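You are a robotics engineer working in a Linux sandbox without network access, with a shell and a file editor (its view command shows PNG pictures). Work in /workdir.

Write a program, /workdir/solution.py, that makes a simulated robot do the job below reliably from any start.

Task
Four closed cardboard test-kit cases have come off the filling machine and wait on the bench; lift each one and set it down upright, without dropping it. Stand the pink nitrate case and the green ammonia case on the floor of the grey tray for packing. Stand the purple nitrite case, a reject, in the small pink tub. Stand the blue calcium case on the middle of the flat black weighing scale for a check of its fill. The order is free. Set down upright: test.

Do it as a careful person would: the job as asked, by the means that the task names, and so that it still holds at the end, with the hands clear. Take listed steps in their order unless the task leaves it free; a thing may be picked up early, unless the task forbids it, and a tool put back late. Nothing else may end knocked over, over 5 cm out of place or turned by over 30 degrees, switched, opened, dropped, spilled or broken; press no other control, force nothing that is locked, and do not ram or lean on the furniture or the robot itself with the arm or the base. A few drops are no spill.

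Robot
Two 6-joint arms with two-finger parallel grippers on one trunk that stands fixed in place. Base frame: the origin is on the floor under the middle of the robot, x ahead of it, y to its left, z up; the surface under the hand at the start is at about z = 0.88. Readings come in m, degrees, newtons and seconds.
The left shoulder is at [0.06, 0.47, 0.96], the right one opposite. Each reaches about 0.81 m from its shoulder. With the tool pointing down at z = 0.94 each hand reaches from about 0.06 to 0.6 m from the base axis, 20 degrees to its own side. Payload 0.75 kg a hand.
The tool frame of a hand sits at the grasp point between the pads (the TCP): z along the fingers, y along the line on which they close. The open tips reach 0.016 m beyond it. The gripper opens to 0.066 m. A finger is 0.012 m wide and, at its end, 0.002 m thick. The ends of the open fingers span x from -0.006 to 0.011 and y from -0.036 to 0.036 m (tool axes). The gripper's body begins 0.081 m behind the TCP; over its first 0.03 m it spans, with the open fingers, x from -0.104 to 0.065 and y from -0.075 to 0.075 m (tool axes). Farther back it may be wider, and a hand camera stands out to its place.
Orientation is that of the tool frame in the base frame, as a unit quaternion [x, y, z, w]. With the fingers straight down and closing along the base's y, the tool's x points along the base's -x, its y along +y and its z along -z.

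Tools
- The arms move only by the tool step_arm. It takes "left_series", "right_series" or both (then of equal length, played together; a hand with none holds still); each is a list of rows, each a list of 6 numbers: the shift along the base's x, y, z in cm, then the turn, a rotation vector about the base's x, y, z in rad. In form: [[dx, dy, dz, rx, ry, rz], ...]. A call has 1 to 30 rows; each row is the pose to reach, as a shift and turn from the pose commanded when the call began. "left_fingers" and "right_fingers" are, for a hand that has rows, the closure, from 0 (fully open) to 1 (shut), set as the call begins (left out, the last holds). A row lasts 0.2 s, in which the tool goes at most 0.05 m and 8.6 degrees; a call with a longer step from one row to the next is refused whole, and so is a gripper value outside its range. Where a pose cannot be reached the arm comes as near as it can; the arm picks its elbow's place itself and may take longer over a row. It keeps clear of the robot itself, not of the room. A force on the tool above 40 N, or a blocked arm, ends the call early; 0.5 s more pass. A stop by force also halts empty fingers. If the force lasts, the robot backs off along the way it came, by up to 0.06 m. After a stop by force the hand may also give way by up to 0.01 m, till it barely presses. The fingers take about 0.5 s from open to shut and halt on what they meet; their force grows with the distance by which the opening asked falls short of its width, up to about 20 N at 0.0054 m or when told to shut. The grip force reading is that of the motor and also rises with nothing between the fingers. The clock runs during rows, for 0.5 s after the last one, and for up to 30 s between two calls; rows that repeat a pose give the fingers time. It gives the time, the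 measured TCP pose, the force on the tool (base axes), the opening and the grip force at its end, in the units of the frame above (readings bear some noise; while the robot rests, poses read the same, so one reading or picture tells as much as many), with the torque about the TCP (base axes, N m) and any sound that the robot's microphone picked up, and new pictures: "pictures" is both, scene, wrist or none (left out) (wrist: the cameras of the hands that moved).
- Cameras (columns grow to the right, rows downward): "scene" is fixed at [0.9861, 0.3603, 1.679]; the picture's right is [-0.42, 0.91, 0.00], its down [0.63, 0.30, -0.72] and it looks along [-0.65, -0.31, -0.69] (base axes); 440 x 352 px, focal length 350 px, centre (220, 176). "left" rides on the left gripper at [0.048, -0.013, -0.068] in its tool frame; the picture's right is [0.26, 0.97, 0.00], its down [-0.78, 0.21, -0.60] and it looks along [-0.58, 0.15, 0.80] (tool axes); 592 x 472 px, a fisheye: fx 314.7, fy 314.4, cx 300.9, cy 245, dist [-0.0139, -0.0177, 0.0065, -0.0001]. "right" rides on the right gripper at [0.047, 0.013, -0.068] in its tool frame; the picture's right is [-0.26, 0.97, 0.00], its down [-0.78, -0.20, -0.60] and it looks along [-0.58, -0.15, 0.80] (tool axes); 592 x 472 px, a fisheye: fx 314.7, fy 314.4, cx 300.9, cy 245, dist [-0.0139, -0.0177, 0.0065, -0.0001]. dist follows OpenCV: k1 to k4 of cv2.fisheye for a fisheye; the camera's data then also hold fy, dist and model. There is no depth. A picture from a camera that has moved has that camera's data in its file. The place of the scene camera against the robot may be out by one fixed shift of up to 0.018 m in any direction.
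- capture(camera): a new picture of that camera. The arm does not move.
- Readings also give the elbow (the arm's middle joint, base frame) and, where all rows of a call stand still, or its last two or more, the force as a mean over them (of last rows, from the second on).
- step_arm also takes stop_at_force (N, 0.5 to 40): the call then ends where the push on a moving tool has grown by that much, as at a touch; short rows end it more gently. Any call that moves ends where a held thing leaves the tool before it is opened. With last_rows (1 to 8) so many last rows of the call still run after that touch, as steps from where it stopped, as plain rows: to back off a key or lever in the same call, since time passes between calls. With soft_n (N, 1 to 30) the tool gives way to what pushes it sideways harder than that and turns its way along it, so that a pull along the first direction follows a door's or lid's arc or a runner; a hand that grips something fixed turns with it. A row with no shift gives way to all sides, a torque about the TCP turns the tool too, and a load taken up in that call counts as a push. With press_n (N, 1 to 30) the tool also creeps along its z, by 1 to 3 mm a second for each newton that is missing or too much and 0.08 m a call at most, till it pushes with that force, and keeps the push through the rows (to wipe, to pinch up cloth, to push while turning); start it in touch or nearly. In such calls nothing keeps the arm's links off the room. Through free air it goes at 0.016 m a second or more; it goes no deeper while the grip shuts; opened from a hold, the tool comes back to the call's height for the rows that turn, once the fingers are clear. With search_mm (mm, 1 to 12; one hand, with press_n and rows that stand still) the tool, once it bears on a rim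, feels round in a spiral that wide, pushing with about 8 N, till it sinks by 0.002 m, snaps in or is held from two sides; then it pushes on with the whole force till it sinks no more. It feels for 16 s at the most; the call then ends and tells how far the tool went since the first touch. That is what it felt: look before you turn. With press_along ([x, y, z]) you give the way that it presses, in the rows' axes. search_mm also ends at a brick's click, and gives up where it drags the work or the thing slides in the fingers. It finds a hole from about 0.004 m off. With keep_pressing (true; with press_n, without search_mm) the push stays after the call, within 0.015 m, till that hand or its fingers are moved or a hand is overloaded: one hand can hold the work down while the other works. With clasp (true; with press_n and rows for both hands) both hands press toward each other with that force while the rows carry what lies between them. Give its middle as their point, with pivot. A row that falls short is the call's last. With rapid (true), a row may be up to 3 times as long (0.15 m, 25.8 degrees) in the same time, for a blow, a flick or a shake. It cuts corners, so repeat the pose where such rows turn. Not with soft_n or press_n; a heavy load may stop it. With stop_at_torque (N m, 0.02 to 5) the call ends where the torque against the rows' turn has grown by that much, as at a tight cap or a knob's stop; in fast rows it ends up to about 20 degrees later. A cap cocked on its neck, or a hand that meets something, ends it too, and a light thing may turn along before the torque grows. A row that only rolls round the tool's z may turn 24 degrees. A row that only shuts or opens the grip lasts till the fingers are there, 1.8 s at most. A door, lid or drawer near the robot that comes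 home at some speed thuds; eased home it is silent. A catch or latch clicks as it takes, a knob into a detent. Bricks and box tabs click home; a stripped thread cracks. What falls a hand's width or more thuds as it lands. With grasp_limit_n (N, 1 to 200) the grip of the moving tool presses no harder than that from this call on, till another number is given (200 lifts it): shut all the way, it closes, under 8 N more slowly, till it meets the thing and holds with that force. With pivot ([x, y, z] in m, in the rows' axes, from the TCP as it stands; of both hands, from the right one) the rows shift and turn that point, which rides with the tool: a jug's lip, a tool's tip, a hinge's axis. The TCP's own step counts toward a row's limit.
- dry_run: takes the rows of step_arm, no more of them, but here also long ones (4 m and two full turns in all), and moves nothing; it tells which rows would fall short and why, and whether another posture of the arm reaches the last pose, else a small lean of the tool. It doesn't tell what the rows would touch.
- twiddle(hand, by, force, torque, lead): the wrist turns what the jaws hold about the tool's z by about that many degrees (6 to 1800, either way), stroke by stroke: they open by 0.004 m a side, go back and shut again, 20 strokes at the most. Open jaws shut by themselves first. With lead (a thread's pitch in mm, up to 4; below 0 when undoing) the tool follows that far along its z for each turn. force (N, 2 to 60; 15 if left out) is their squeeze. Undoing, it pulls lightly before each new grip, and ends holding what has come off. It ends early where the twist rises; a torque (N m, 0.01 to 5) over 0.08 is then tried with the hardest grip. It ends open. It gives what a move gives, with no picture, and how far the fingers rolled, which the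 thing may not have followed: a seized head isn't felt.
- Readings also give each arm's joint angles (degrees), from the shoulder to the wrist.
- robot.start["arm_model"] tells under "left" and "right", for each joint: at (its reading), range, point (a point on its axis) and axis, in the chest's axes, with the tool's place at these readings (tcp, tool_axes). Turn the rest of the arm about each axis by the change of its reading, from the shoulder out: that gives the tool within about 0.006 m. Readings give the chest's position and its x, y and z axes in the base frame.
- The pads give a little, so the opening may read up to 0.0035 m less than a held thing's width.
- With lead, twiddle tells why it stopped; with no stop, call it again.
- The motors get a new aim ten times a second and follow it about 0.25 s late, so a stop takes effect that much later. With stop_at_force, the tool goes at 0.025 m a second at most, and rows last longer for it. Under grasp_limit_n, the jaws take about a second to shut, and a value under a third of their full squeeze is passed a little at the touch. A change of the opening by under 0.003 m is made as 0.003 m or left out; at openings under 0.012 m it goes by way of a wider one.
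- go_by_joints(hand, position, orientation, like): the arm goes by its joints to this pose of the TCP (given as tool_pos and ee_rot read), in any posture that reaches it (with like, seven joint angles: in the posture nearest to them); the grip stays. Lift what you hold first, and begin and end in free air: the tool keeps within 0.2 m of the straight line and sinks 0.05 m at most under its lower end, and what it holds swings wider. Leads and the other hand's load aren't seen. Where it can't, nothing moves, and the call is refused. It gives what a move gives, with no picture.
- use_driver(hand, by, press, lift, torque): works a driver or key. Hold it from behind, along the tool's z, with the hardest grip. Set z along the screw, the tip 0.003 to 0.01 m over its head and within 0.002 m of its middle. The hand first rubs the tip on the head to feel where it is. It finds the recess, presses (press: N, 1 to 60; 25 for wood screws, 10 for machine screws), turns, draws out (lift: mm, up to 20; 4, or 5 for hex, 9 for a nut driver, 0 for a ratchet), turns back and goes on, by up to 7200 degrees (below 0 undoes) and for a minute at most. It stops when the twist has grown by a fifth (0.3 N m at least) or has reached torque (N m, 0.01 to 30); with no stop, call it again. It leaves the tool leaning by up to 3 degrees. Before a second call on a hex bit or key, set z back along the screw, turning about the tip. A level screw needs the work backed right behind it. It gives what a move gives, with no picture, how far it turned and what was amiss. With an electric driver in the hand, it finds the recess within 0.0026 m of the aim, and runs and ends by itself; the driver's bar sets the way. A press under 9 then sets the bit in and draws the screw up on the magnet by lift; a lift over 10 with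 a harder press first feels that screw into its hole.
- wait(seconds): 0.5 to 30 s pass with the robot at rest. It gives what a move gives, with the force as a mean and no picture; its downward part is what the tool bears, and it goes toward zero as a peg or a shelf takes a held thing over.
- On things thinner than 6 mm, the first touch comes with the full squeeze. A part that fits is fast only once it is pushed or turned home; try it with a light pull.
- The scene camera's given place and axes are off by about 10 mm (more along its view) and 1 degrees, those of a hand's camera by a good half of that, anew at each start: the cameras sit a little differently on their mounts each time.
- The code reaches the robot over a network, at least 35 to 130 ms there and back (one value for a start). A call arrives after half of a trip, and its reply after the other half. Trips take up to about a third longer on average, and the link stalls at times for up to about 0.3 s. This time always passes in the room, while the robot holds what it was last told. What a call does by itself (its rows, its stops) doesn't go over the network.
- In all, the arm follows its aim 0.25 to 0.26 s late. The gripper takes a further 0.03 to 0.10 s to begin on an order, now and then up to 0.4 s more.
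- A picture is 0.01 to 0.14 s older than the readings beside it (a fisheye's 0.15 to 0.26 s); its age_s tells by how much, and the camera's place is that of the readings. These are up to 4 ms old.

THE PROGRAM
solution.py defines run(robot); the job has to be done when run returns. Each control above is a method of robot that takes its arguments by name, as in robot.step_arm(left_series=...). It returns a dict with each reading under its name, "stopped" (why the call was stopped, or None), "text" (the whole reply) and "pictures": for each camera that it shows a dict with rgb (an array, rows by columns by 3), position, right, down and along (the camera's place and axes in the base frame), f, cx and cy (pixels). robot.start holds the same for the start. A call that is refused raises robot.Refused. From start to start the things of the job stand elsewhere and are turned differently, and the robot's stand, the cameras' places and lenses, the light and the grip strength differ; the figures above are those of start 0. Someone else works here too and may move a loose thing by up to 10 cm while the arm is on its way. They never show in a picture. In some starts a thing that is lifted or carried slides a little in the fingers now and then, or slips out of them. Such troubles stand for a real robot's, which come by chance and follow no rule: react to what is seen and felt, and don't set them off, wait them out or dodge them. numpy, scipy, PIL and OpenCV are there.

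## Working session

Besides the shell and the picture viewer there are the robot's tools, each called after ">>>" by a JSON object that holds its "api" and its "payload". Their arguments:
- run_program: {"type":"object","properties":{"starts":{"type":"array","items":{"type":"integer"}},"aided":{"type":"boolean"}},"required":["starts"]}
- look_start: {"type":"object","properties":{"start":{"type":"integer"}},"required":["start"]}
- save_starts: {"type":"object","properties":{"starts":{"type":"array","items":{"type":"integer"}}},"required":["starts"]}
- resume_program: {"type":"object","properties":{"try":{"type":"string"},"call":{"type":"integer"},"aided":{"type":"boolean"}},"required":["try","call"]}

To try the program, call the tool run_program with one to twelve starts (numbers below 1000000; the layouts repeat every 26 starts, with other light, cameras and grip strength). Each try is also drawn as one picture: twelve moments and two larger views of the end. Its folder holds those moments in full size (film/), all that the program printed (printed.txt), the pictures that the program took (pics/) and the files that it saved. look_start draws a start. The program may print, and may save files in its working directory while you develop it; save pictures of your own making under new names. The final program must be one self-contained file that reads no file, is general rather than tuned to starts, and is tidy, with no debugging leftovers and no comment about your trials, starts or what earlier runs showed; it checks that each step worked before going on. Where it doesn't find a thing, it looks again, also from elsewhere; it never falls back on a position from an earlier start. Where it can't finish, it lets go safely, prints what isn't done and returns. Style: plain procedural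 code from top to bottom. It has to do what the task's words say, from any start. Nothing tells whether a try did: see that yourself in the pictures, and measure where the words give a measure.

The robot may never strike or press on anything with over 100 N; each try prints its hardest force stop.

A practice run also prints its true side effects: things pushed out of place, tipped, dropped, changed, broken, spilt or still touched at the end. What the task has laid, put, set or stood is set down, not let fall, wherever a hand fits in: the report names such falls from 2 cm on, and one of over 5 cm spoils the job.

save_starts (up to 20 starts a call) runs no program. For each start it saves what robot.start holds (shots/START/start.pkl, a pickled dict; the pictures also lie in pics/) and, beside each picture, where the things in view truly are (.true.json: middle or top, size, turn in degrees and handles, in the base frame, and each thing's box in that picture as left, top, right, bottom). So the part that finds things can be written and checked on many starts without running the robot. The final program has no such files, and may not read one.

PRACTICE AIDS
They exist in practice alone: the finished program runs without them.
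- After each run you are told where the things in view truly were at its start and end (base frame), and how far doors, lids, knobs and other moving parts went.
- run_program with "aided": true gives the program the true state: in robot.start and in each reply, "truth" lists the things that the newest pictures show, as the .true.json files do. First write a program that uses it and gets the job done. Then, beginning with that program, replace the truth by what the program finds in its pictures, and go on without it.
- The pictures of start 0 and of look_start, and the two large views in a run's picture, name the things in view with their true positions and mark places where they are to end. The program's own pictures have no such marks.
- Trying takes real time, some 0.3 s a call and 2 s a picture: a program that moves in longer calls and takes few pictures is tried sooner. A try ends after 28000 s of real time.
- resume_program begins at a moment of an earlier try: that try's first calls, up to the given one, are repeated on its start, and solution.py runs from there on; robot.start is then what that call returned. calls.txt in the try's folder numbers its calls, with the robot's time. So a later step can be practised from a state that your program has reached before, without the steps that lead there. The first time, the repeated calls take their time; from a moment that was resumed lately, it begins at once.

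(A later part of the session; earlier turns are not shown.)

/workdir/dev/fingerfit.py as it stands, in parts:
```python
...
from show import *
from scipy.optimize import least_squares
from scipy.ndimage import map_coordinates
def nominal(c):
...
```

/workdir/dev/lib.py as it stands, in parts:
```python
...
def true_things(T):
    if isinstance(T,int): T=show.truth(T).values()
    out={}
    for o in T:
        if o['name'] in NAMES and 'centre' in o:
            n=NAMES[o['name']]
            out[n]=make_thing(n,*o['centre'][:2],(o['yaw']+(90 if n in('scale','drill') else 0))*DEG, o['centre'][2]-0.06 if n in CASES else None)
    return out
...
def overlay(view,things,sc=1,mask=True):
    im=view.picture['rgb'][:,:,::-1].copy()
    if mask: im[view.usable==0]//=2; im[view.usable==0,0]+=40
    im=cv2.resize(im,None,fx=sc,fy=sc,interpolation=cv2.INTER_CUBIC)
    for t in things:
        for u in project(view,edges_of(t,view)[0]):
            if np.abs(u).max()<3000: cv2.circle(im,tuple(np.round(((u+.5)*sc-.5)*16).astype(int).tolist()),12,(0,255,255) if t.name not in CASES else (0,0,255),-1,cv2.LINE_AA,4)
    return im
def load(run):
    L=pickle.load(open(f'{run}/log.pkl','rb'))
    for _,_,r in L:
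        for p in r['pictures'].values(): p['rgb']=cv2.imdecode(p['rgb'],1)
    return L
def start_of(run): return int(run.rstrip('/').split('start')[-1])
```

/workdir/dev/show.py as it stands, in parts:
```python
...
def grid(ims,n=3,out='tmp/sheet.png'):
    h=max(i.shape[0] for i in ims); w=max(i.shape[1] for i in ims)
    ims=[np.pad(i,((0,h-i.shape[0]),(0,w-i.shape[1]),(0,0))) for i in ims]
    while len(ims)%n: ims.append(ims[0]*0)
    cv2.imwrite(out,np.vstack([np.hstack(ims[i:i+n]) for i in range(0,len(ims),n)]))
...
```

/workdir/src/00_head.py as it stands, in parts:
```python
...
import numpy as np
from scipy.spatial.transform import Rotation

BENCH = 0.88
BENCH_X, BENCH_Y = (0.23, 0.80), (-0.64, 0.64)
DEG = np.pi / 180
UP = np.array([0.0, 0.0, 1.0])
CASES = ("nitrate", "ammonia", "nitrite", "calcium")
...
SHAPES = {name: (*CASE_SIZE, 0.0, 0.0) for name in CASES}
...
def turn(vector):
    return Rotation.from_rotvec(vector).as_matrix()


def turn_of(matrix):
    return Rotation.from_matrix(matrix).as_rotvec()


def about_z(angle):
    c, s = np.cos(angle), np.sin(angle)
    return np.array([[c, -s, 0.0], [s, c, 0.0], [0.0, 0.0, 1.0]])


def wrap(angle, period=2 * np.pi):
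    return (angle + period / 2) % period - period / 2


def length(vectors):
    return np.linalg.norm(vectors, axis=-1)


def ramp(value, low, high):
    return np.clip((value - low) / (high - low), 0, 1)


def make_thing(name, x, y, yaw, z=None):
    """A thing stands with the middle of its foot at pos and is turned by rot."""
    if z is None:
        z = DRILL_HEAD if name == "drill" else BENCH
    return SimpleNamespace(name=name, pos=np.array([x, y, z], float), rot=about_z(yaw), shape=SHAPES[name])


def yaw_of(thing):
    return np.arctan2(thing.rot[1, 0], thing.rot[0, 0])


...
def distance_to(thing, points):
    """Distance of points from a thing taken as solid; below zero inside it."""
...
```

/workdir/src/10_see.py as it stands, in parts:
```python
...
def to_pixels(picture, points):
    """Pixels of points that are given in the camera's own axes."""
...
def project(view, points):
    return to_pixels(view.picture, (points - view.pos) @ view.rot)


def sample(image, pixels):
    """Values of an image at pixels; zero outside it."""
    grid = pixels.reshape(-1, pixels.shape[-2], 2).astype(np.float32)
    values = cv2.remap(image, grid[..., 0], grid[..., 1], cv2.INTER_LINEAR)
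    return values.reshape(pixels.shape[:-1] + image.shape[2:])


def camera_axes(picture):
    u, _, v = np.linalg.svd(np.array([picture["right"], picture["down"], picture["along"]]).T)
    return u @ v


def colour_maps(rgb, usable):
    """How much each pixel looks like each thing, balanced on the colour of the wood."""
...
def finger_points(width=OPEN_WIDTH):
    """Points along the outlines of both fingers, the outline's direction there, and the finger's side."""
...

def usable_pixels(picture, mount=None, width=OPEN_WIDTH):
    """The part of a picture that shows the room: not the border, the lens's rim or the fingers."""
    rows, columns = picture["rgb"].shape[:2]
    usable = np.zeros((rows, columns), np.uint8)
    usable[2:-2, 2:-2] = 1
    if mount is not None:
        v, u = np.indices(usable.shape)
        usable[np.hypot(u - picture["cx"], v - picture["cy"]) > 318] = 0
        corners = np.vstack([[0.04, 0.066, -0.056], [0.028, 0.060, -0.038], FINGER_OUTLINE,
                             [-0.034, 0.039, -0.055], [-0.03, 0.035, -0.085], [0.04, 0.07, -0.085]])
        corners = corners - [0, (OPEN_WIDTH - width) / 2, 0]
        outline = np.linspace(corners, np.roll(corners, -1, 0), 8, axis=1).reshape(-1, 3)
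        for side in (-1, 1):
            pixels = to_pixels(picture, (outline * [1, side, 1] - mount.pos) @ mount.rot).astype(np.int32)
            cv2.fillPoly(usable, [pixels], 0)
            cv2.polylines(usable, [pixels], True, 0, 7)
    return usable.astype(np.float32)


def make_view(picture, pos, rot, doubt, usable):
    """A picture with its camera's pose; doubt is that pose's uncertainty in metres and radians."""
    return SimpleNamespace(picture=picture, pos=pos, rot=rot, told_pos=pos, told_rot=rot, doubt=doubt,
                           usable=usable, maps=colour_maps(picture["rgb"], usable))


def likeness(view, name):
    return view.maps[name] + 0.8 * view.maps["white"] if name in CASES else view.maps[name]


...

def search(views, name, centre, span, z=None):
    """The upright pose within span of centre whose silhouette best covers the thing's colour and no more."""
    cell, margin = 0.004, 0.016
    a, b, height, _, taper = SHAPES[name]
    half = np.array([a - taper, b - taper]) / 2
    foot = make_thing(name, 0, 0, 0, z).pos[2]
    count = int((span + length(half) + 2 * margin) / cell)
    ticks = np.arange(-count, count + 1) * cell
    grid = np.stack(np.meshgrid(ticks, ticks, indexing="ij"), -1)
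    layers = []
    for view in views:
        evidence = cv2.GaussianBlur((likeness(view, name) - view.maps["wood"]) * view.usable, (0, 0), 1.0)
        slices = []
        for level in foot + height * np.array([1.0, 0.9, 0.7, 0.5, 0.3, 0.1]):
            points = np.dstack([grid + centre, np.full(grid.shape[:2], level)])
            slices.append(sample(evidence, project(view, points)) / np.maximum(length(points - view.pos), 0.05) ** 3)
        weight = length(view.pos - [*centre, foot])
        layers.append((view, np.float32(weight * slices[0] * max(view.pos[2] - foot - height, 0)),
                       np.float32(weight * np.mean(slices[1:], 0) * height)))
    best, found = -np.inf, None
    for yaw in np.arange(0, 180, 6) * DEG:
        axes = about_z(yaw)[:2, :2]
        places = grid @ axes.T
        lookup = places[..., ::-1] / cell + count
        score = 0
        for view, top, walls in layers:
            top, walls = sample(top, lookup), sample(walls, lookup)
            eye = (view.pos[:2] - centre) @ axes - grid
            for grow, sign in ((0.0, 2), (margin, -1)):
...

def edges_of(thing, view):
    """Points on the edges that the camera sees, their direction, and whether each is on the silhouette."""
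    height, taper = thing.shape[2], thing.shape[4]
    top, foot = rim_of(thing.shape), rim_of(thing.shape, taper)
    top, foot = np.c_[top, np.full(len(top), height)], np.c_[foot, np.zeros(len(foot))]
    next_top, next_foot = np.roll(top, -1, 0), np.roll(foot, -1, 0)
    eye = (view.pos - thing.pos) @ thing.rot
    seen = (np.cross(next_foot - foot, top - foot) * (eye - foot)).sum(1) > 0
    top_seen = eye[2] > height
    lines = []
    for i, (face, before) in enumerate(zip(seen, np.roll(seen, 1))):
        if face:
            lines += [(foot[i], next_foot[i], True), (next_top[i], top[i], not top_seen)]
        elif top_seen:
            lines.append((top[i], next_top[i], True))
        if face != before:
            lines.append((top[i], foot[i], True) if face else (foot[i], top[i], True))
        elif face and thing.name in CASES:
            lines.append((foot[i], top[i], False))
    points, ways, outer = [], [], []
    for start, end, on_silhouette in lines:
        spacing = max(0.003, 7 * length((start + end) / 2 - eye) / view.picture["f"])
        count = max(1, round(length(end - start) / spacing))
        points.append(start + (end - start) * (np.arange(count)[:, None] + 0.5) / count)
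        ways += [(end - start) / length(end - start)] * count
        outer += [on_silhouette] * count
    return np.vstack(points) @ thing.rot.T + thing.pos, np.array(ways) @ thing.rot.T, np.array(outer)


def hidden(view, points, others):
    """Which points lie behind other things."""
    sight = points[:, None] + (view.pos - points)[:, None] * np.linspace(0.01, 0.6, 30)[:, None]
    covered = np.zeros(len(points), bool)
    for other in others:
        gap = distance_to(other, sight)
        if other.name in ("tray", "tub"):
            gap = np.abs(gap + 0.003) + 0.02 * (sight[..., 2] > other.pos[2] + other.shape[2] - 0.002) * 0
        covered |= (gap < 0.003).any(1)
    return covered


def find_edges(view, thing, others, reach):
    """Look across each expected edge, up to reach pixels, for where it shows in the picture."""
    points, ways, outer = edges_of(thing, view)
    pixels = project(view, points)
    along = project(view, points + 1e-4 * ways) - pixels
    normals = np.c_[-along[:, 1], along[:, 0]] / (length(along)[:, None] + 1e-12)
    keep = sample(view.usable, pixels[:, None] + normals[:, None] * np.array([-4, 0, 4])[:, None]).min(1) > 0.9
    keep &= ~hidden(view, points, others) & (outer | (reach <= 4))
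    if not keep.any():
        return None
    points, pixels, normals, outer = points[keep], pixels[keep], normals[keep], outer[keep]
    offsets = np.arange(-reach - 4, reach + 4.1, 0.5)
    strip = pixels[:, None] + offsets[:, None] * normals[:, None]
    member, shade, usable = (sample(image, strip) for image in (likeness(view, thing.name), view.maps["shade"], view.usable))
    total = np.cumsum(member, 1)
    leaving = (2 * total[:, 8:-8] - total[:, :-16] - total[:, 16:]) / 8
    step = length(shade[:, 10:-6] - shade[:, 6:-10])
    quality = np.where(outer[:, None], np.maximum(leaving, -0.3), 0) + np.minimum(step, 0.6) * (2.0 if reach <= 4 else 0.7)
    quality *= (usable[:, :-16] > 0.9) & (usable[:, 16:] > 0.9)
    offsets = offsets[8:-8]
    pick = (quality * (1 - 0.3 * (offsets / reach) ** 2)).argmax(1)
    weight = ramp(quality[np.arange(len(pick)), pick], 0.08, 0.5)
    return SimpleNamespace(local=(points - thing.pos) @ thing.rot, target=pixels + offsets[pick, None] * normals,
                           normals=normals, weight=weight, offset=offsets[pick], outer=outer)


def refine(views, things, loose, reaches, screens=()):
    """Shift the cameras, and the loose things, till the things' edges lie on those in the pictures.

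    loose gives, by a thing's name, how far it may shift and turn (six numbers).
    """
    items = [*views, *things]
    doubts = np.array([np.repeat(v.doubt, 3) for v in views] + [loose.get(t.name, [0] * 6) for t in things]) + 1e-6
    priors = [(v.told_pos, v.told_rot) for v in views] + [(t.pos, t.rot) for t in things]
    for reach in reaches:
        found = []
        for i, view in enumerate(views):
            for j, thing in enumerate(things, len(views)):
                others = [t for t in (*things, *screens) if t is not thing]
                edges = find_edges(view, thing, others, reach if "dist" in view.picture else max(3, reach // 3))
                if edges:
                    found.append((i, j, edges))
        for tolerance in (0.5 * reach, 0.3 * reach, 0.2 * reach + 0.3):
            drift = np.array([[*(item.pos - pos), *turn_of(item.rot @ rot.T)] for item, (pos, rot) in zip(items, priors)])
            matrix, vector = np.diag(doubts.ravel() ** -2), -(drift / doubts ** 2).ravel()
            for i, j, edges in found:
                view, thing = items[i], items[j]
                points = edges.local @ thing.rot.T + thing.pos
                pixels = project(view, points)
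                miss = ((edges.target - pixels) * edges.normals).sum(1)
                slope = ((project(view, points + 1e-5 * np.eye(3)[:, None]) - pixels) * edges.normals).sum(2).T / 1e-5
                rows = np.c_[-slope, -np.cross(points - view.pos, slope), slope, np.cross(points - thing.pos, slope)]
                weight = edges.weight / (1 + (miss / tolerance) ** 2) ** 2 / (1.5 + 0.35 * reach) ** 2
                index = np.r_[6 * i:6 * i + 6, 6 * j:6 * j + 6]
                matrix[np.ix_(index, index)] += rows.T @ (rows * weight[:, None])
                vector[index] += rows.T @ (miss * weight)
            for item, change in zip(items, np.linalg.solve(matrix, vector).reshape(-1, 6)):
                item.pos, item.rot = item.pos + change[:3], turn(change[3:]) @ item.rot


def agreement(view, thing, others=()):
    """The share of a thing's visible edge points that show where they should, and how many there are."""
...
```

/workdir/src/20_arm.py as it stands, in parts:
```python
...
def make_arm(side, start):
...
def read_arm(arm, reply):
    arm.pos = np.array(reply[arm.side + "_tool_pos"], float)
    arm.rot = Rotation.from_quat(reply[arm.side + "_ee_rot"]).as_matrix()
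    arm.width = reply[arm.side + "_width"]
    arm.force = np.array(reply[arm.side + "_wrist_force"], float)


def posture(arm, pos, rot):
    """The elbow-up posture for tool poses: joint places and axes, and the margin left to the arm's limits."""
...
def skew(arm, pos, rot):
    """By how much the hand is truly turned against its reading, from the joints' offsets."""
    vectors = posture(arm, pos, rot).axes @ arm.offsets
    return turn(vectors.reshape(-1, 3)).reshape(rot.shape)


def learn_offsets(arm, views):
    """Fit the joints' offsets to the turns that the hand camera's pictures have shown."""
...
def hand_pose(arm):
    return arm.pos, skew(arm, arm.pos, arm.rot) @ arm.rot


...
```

```bash
cd /workdir; python3 - <<'E'
s=open('src/10_see.py').read()
a=s.index('def make_view'); b=s.index('def likeness')
s=s[:a]+'''def make_view(picture, usable, lever=(0.0, 0.0, 0.0)):
    """A picture ready for measuring; lever is the point, in the camera's axes, about which its pose errs."""
    return SimpleNamespace(picture=picture, usable=usable, lever=np.array(lever), maps=colour_maps(picture["rgb"], usable))


def aim(view, pos, rot, doubt):
    """Set a view's expected pose; doubt is its uncertainty in metres and radians."""
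    view.pos, view.rot, view.doubt, view.expected = pos, rot, doubt, (pos + rot @ view.lever, rot)


'''+s[b:]
s=s.replace('''def search(views, name, centre, span, z=None):''','''def search(views, name, centre, span, z=None, cell=0.004):''')
s=s.replace("    cell, margin = 0.004, 0.016\n","    margin = max(0.016, 2 * cell)\n")
s=s.replace("np.arange(0, 180, 6) * DEG","np.arange(0, 180, 1500 * cell) * DEG")
s=s.replace("""        evidence = cv2.GaussianBlur((likeness(view, name) - view.maps["wood"]) * view.usable, (0, 0), 1.0)
""","""        blur = 0.4 * cell * view.picture["f"] / length(view.pos - [*centre, foot])
        evidence = cv2.GaussianBlur((likeness(view, name) - view.maps["wood"]) * view.usable, (0, 0), blur)
""")
a=s.index('def hidden'); b=s.index('def find_edges')
s=s[:a]+'''def hidden(view, points, others):
    """Which points lie behind other things, or behind the wall of a container that they are in."""
    way = view.pos - points
    sight = points[:, None] + (way / length(way)[:, None])[:, None] * np.linspace(0.008, 0.3, 24)[:, None]
    sight = np.where((length(sight - points[:, None]) < length(way)[:, None])[..., None], sight, view.pos)
    covered = np.zeros(len(points), bool)
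    for other in others:
        gap = distance_to(other, sight)
        behind = (gap < 0.002).any(1)
        if other.name in ("tray", "tub"):
            walled = ((gap > 0) & (sight[..., 2] < other.pos[2] + other.shape[2] + 0.008) & (gap > sight[..., 2] - other.pos[2] - other.shape[2] + 1e-4)).any(1)
            behind = np.where(distance_to(other, points * [1, 1, 0] + UP * (BENCH + 0.03)) < -0.005, walled, behind)
        covered |= behind
    return covered


'''+s[b:]
s=s.replace("    priors = [(v.told_pos, v.told_rot) for v in views] + [(t.pos, t.rot) for t in things]\n",
"    priors = [v.expected for v in views] + [(t.pos, t.rot) for t in things]\n    levers = [v.lever for v in views] + [np.zeros(3)] * len(things)\n")
s=s.replace("            drift = np.array([[*(item.pos - pos), *turn_of(item.rot @ rot.T)] for item, (pos, rot) in zip(items, priors)])\n",
"            pivots = [item.pos + item.rot @ lever for item, lever in zip(items, levers)]\n            drift = np.array([[*(pivot - pos), *turn_of(item.rot @ rot.T)] for item, pivot, (pos, rot) in zip(items, pivots, priors)])\n")
s=s.replace("-np.cross(points - view.pos, slope)","-np.cross(points - pivots[i], slope)")
s=s.replace("""            for item, change in zip(items, np.linalg.solve(matrix, vector).reshape(-1, 6)):
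                item.pos, item.rot = item.pos + change[:3], turn(change[3:]) @ item.rot
""","""            for item, pivot, lever, change in zip(items, pivots, levers, np.linalg.solve(matrix, vector).reshape(-1, 6)):
                item.rot = turn(change[3:]) @ item.rot
                item.pos = pivot + change[:3] - item.rot @ lever
""")
s=s.replace("def usable_pixels",'''def fit_mount(pictures, mount):
    """Where the camera truly sits on the hand, from the open fingers in several of its pictures."""
    red = np.percentile([picture["rgb"][..., 0] for picture in pictures], 75, axis=0)
    red = cv2.GaussianBlur(red.astype(np.float32), (0, 0), 1.0)
    points, ways, sides = finger_points()

    def outline(shift, twist):
        rot = turn(twist) @ mount.rot
        pixels = to_pixels(pictures[0], (points - mount.pos - shift) @ rot)
        along = to_pixels(pictures[0], (points + 1e-4 * ways - mount.pos - shift) @ rot) - pixels
        return pixels, along[..., ::-1] * [-1, 1] * (sides / length(along))[..., None]

    shifts = np.stack(np.meshgrid(np.arange(-15, 16, 1.5), np.arange(-12, 13, 1.5), np.arange(-18, 19, 3.0)), -1).reshape(-1, 3) / 1000
    pixels, normals = outline(shifts[:, None], np.zeros(3))
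    contrast = np.clip(sample(red, pixels + 5 * normals) - sample(red, pixels - 5 * normals), -30, 70)
    error = np.r_[shifts[(contrast @ np.where(points[:, 2] > 0.015, 3, 1)).argmax()], 0, 0, 0]
    for reach in (10, 5, 3):
        pixels, normals = outline(error[:3], error[3:])
        strip = pixels[:, None] + np.arange(-reach, reach + 0.1, 0.25)[:, None] * normals[:, None]
        rise = sample(red, strip + normals[:, None]) - sample(red, strip - normals[:, None])
        target, weight = strip[np.arange(len(strip)), rise.argmax(1)], ramp(rise.max(1), 0, 15)
        error = least_squares(lambda e: np.r_[weight * ((outline(e[:3], e[3:])[0] - target) * normals).sum(1), e[:3] / 0.003, e[3:] / 0.005],
                              error, loss="soft_l1", x_scale=1e-3).x
    return SimpleNamespace(pos=mount.pos + error[:3], rot=turn(error[3:]) @ mount.rot)


def usable_pixels''')
open('src/10_see.py','w').write(s)
s=open('src/00_head.py').read()
s=s.replace("from scipy.spatial","from scipy.optimize import least_squares\nfrom scipy.spatial")
open('src/00_head.py','w').write(s)
E
cat > src/30_world.py <<'E'
# ---------------------------------------------------------------- keeping track of the bench

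UPRIGHT = (0.03, 0.03, 0, 0, 0, 0.5)


def shot_of(arm, picture):
    return SimpleNamespace(arm=arm, picture=picture, reading=(arm.pos, arm.rot), width=arm.width)


def expect(view, doubt):
    """Aim a hand camera's view by the arm's reading and the offsets learnt so far."""
    pos, rot = view.reading
    rot = skew(view.arm, pos, rot) @ rot
    aim(view, pos + rot @ view.arm.mount.pos, rot @ view.arm.mount.rot, doubt)


def hand_view(shot, doubt=(0.003, 1.2 * DEG)):
    mount = shot.arm.mount
    view = make_view(shot.picture, usable_pixels(shot.picture, mount, shot.width), -mount.pos @ mount.rot)
    view.arm, view.reading = shot.arm, shot.reading
    expect(view, doubt)
    return view


def scene_view(cell, picture):
    """The fixed camera's view, without the parts that the arms cover."""
    usable = usable_pixels(picture)
    for arm in cell.arms:
        pos, rot = hand_pose(arm)
        pose = posture(arm, pos, rot)
        balls = [(pos + rot @ point, radius) for point, radius in (
            ((0, 0, -0.01), 0.05), ((0, 0, -0.08), 0.09), ((-0.07, 0, -0.13), 0.06))]
        balls += [(point, 0.055) for point in np.vstack([np.linspace(arm.shoulder, pose.elbow, 7), np.linspace(pose.elbow, pose.wrist, 8)])]
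        for point, radius in balls:
            local = (point - cell.scene.pos) @ cell.scene.rot
            if local[2] > 0.1:
                u, v = to_pixels(picture, local)
                cv2.circle(usable, (int(u), int(v)), int(picture["f"] * radius / local[2]), 0, -1)
    view = make_view(picture, usable)
    aim(view, cell.scene.pos, cell.scene.rot, cell.scene.doubt)
    return view


def well_seen(view, things):
    """Whether enough edges agree with the picture to trust the view's fitted pose."""
    return sum(share * count for share, count in (agreement(view, thing, things) for thing in things)) > 45


def map_bench(cell, scene, shots):
    """Find all things, the scene camera's true pose and the arms' offsets from the first pictures."""
    hands = [hand_view(shot, (0.003, 3 * DEG)) for shot in shots]
    views = [scene, *hands]
    middle = np.array([np.mean(BENCH_X), np.mean(BENCH_Y)])
    things = {name: search(views, name, middle, 0.7, cell=0.012) for name in SHAPES}
    for reaches, doubt in (((36, 24, 14), 1.5), ((16, 8, 4), 1.0), ((8, 4, 4), 1.0)):
        for name in SHAPES:
            things[name] = search(views, name, things[name].pos[:2], 0.05)
        fitted = [thing for name, thing in things.items() if name != "drill"]
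        refine(views, fitted, dict.fromkeys(things, UPRIGHT), reaches, [things["drill"]])
        for arm in cell.arms:
            arm.sightings = []
            own = [view for view in hands if view.arm is arm]
            learn_offsets(arm, [view for view in own if well_seen(view, fitted)] or own)
        for view in hands:
            expect(view, (0.003, doubt * DEG))
    cell.scene = SimpleNamespace(pos=scene.pos, rot=scene.rot, doubt=(0.001, 0.1 * DEG))
    cell.things = things
    return views


E
cat > dev/t2.py <<'E'
from lib import *
def survey_from(L):
    st=L[0][2]
    cell=SimpleNamespace(arms=[make_arm(s,st) for s in('left','right')])
    p=st['pictures']['scene']; cell.scene=SimpleNamespace(pos=p['position'],rot=camera_axes(p),doubt=(0.015,1*DEG))
    shots=[]; scene=None
    for name,kw,r in L:
        if 'left_tool_pos' in r:
            for a in cell.arms: read_arm(a,r)
        for a in cell.arms:
            if a.side in r['pictures']: shots.append(shot_of(a,r['pictures'][a.side]))
        if 'scene' in r['pictures'] and name!='start' and scene is None: scene=scene_view(cell,r['pictures']['scene'])
        if len(shots)>=12: break
    for a in cell.arms: a.mount=fit_mount([s.picture for s in shots if s.arm is a],a.mount)
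    views=map_bench(cell,scene,shots)
    return cell,views
def errs(things,T):
    return ' '.join(f"{n[:7]}({(t.pos[0]-T[n].pos[0])*1e3:.0f},{(t.pos[1]-T[n].pos[1])*1e3:.0f},{wrap(yaw_of(t)-yaw_of(T[n]),np.pi)/DEG:.0f})" for n,t in things.items() if n in T)
if __name__=='__main__':
    ims=[]
    for run_ in sys.argv[1:]:
        t0=time.time(); cell,views=survey_from(load(run_)); T=true_things(start_of(run_))
        print(start_of(run_),errs(cell.things,T),f'{time.time()-t0:.1f}s')
        for a in cell.arms: print('    ',a.offsets/DEG,len(a.sightings),np.array([length(A@a.offsets-w)/DEG for A,w in a.sightings]).round(1))
        ims.append(overlay(views[0],cell.things.values(),1.3))
    grid(ims,4)
E
python3 dev/t2.py runs/004_start*
```

```text
14 nitrate(-3,-1,0) ammonia(-4,-2,0) nitrite(-4,-1,-0) calcium(-4,-1,-0) tray(-5,-2,0) tub(-4,-1,-0) scale(-47,-5,1) drill(-271,-101,-69) 12.4s
     [-0.409  0.035  1.022  0.13   2.621] 6 [0.3 0.4 0.1 0.4 0.4 0.1]
     [ 0.314 -0.108 -2.855 -0.506 -0.157] 6 [0.2 0.6 0.6 0.4 0.4 0.4]
17 nitrate(-15,580,-9) ammonia(2,-0,-0) nitrite(3,-242,-49) calcium(-155,480,-45) tray(2,-6,1) tub(4,1,-2) scale(-289,-32,-86) drill(-375,-228,21) 12.1s
     [ 0.322 -0.21   0.001 -0.763 -2.379] 6 [0.5 0.2 0.3 0.3 0.3 0.2]
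     [ 0.082 -0.702  0.569 -2.905  1.547] 6 [0.9 0.5 0.6 0.7 0.6 0.4]
20 nitrate(-154,470,40) ammonia(-4,1,0) nitrite(-4,3,-1) calcium(-145,587,-61) tray(-4,1,0) tub(-3,1,1) scale(-293,15,-90) 11.6s
     [-0.13   0.163  2.627  0.624 -0.799] 6 [0.6 0.6 0.1 0.4 0.3 0.3]
     [-0.499  0.327  0.509  1.345  3.536] 4 [0.5 0.3 0.4 0.4]
31 nitrate(2,-0,-0) ammonia(-1,0,1) nitrite(-1,1,-0) calcium(2,-0,-0) tray(0,1,0) tub(-1,0,-0) scale(-413,-35,-1) drill(-344,-369,27) 11.4s
     [ 0.018 -0.012 -0.22  -0.017  0.878] 6 [0.2 0.1 0.1 0.3 0.3 0.2]
     [ 0.519  0.317  2.997  1.39  -3.416] 6 [0.8 0.4 0.4 0.5 0.7 0.8]
35 nitrate(3,-3,1) ammonia(1,0,1) nitrite(1,1,0) calcium(3,-3,0) tray(3,-3,0) tub(2,1,-0) scale(-293,8,89) drill(-295,-165,-87) 11.6s
     [ 0.136 -0.325  0.024 -1.316 -1.198] 6 [0.4 0.2 0.2 0.4 0.1 0.1]
     [-0.155 -0.384  2.076 -1.511  1.047] 6 [0.2 0.4 0.5 0.4 0.3 0.4]
4 nitrate(1,-1,-0) ammonia(1,-1,0) nitrite(-100,-173,-33) calcium(2,-1,1) tray(1,-0,-0) tub(1,2,1) scale(-406,-12,54) drill(-325,-235,15) 11.4s
     [-0.129  0.079 -1.28   0.249  2.015] 6 [0.4 0.3 0.6 0.2 0.3 0.5]
     [ 0.113  0.112  1.546  0.41  -1.518] 6 [0.3 0.4 0.6 0.1 0.4 0.4]
6 nitrate(5,482,-83) ammonia(-2,1,0) nitrite(28,-230,-72) calcium(-114,518,87) tray(-3,2,0) tub(-1,2,1) scale(-273,-19,-89) drill(-352,-212,15) 11.4s
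     [-0.157 -0.267  3.605 -0.941 -0.78 ] 6 [0.2 0.9 0.5 0.3 0.3 0.3]
     [ 0.006  0.195 -0.402  0.842  0.431] 6 [0.3 0.4 0.2 0.6 0.4 0.3]
8 nitrate(3,-3,1) ammonia(2,7,0) nitrite(3,8,0) calcium(-177,590,-26) tray(2,-3,-0) tub(5,7,-0) scale(-276,-83,0) drill(-366,-214,15) 11.5s
     [-0.084 -0.65   4.52  -2.707 -1.146] 6 [0.4 0.8 0.6 0.8 0.5 0.3]
     [ 0.326 -0.588  2.787 -2.351 -3.6  ] 6 [0.3 0.3 0.4 0.7 0.5 0.5]
```

```bash
cd /workdir; python3 - <<'E'
s=open('src/10_see.py').read()
a=s.index('def search'); b=s.index('def edges_of')
s=s[:a]+'''def silhouette(view, thing):
    """A mask of the pixels that a thing covers."""
    mask = np.zeros(view.usable.shape, np.uint8)
    pixels = project(view, edges_of(thing, view)[0])
    cv2.fillConvexPoly(mask, cv2.convexHull(np.clip(pixels, -2000, 2000).astype(np.int32)), 1)
    return mask


def evidence_for(view, name, distance):
    """Per pixel, how much it looks like the thing, and how much it speaks for (+) or against (-) it being there."""
    member = view.maps[name]
    if name in CASES:
        apart = cv2.distanceTransform(np.uint8(member < 0.7), cv2.DIST_L2, 3) * distance / view.picture["f"]
        member = member + 0.8 * view.maps["white"] * ramp(apart, 0.02, 0.012)
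    return member * view.usable, (1.3 * member - 0.3 - 0.7 * view.maps["wood"]) * view.usable


def search(views, name, centre, span, z=None, screens=(), cell=0.004):
    """The upright pose within span of centre whose silhouettes best cover the thing's colour and no more.

    A box's silhouette is its top plus the sides that face the camera, so the evidence is laid out on
    level slices through the box, and box filters sum it for all places at once.
    """
    margin = max(0.016, 2 * cell)
    a, b, height, _, taper = SHAPES[name]
    half = np.array([a - taper, b - taper]) / 2
    foot = make_thing(name, 0, 0, 0, z).pos[2]
    count = int((span + length(half) + 2 * margin) / cell)
    ticks = np.arange(-count, count + 1) * cell
    grid = np.stack(np.meshgrid(ticks, ticks, indexing="ij"), -1)
    layers = []
    for view in views:
        distance = length(view.pos - [*centre, foot + height / 2])
        member, evidence = evidence_for(view, name, distance)
        image = np.dstack([evidence + member, -member])
        for screen in screens:
            image[silhouette(view, screen) > 0] = 0
        image = cv2.GaussianBlur(image, (0, 0), 0.4 * cell * view.picture["f"] / distance)
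        slices = []
        for level in foot + height * np.array([1.0, 0.9, 0.7, 0.5, 0.3, 0.1]):
            points = np.dstack([grid + centre, np.full(grid.shape[:2], level)])
            slices.append(sample(image, project(view, points)) * distance / np.maximum(length(points - view.pos), 0.05)[..., None] ** 3)
        layers.append((view, np.float32(np.dstack([slices[0] * max(view.pos[2] - foot - height, 0) * cell, np.mean(slices[1:], 0) * height]))))
    best, found = -np.inf, None
    for yaw in np.arange(0, 180, 1500 * cell) * DEG:
        axes = about_z(yaw)[:2, :2]
        places = grid @ axes.T
        lookup = np.float32(places[..., ::-1] / cell + count)
        score = np.zeros(grid.shape[:2], np.float32)
        for view, layer in layers:
            layer = cv2.split(sample(layer, lookup))
            eye = np.float32((view.pos[:2] - centre) @ axes - grid)
            for top, walls, grow in ((layer[0], layer[2], 0.0), (layer[1], layer[3], margin)):
                steps = np.round((half + grow) / cell - 0.5).astype(int)
                score += cv2.boxFilter(top, -1, tuple(2 * steps[::-1] + 1), normalize=False)
                for axis, size in enumerate(((2 * steps[1] + 1, 1), (1, 2 * steps[0] + 1))):
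                    line = cv2.boxFilter(walls, -1, size, normalize=False)
                    for side in (-1, 1):
                        score += np.maximum(side * eye[..., axis] - float(half[axis] + grow), 0) * np.roll(line, -side * steps[axis], axis)
        x, y = np.moveaxis(places + centre, -1, 0)
        on_bench = (x > BENCH_X[0] + half[1] / 2) & (x < BENCH_X[1]) & (y > BENCH_Y[0]) & (y < BENCH_Y[1])
        score[~on_bench | (length(grid) > span)] = -np.inf
        peak = np.unravel_index(score.argmax(), score.shape)
        if found is None or score[peak] > best:
            best, found = score[peak], make_thing(name, x[peak], y[peak], yaw, foot)
    return found


'''+s[b:]
open('src/10_see.py','w').write(s)
s=open('src/30_world.py').read()
s=s.replace("""    things = {name: search(views, name, middle, 0.7, cell=0.012) for name in SHAPES}
""","""    things = {}
    for name in SHAPES:
        things[name] = search(views, name, middle, 0.68, screens=screens_for(name, things), cell=0.012)
""")
s=s.replace("things[name].pos[:2], 0.05)","things[name].pos[:2], 0.04, screens=screens_for(name, things))")
s=s.replace("def map_bench",'''def screens_for(name, things):
    """The tray's shaded walls are as dark as the scale, so they are left out when looking for that."""
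    return [things["tray"]] if name == "scale" else []


def map_bench''')
open('src/30_world.py','w').write(s)
s=open('src/00_head.py').read()
s=s.replace("BENCH_X, BENCH_Y = (0.23, 0.80)","BENCH_X, BENCH_Y = (0.21, 0.82)")
open('src/00_head.py','w').write(s)
E
python3 dev/t2.py runs/004_start* | grep -v '^   '
```

```text
14 nitrate(-1,-2,0) ammonia(-1,-2,0) nitrite(-0,0,0) calcium(-1,-2,-0) tray(-2,-2,0) tub(-1,-1,0) scale(-1,-3,0) drill(-4,-1,-15) 11.3s
17 nitrate(5,-8,1) ammonia(2,-1,0) nitrite(1,1,1) calcium(4,-6,1) tray(3,-6,0) tub(4,1,-1) scale(-3,-4,1) drill(24,395,-21) 11.4s
20 nitrate(-1,1,1) ammonia(-3,1,0) nitrite(-4,4,-0) calcium(0,0,-0) tray(-1,1,0) tub(-1,2,1) scale(-1,2,-0) 11.2s
31 nitrate(-1,1,-0) ammonia(-2,1,1) nitrite(-2,1,-0) calcium(2,1,0) tray(-1,3,0) tub(-2,1,0) scale(-842,-394,0) drill(-220,396,3) 11.3s
35 nitrate(4,-3,0) ammonia(1,1,1) nitrite(0,1,0) calcium(3,-3,0) tray(3,-3,0) tub(1,1,-0) scale(-1,-1,-0) drill(15,-4,-15) 11.1s
4 nitrate(2,-1,-0) ammonia(1,0,1) nitrite(5,11,1) calcium(4,-1,0) tray(-22,0,-0) tub(2,4,1) scale(4,-1,0) drill(14,2,-27) 10.7s
6 nitrate(-1,-1,-0) ammonia(-2,2,0) nitrite(-4,3,1) calcium(-1,-1,-1) tray(-1,-1,0) tub(-1,2,1) scale(-5,2,0) drill(-179,396,-3) 11.9s
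8 nitrate(4,-2,1) ammonia(1,6,0) nitrite(2,7,-0) calcium(5,-3,2) tray(2,-2,-0) tub(4,6,-0) scale(-453,-66,-0) drill(-272,395,-3) 11.8s
```

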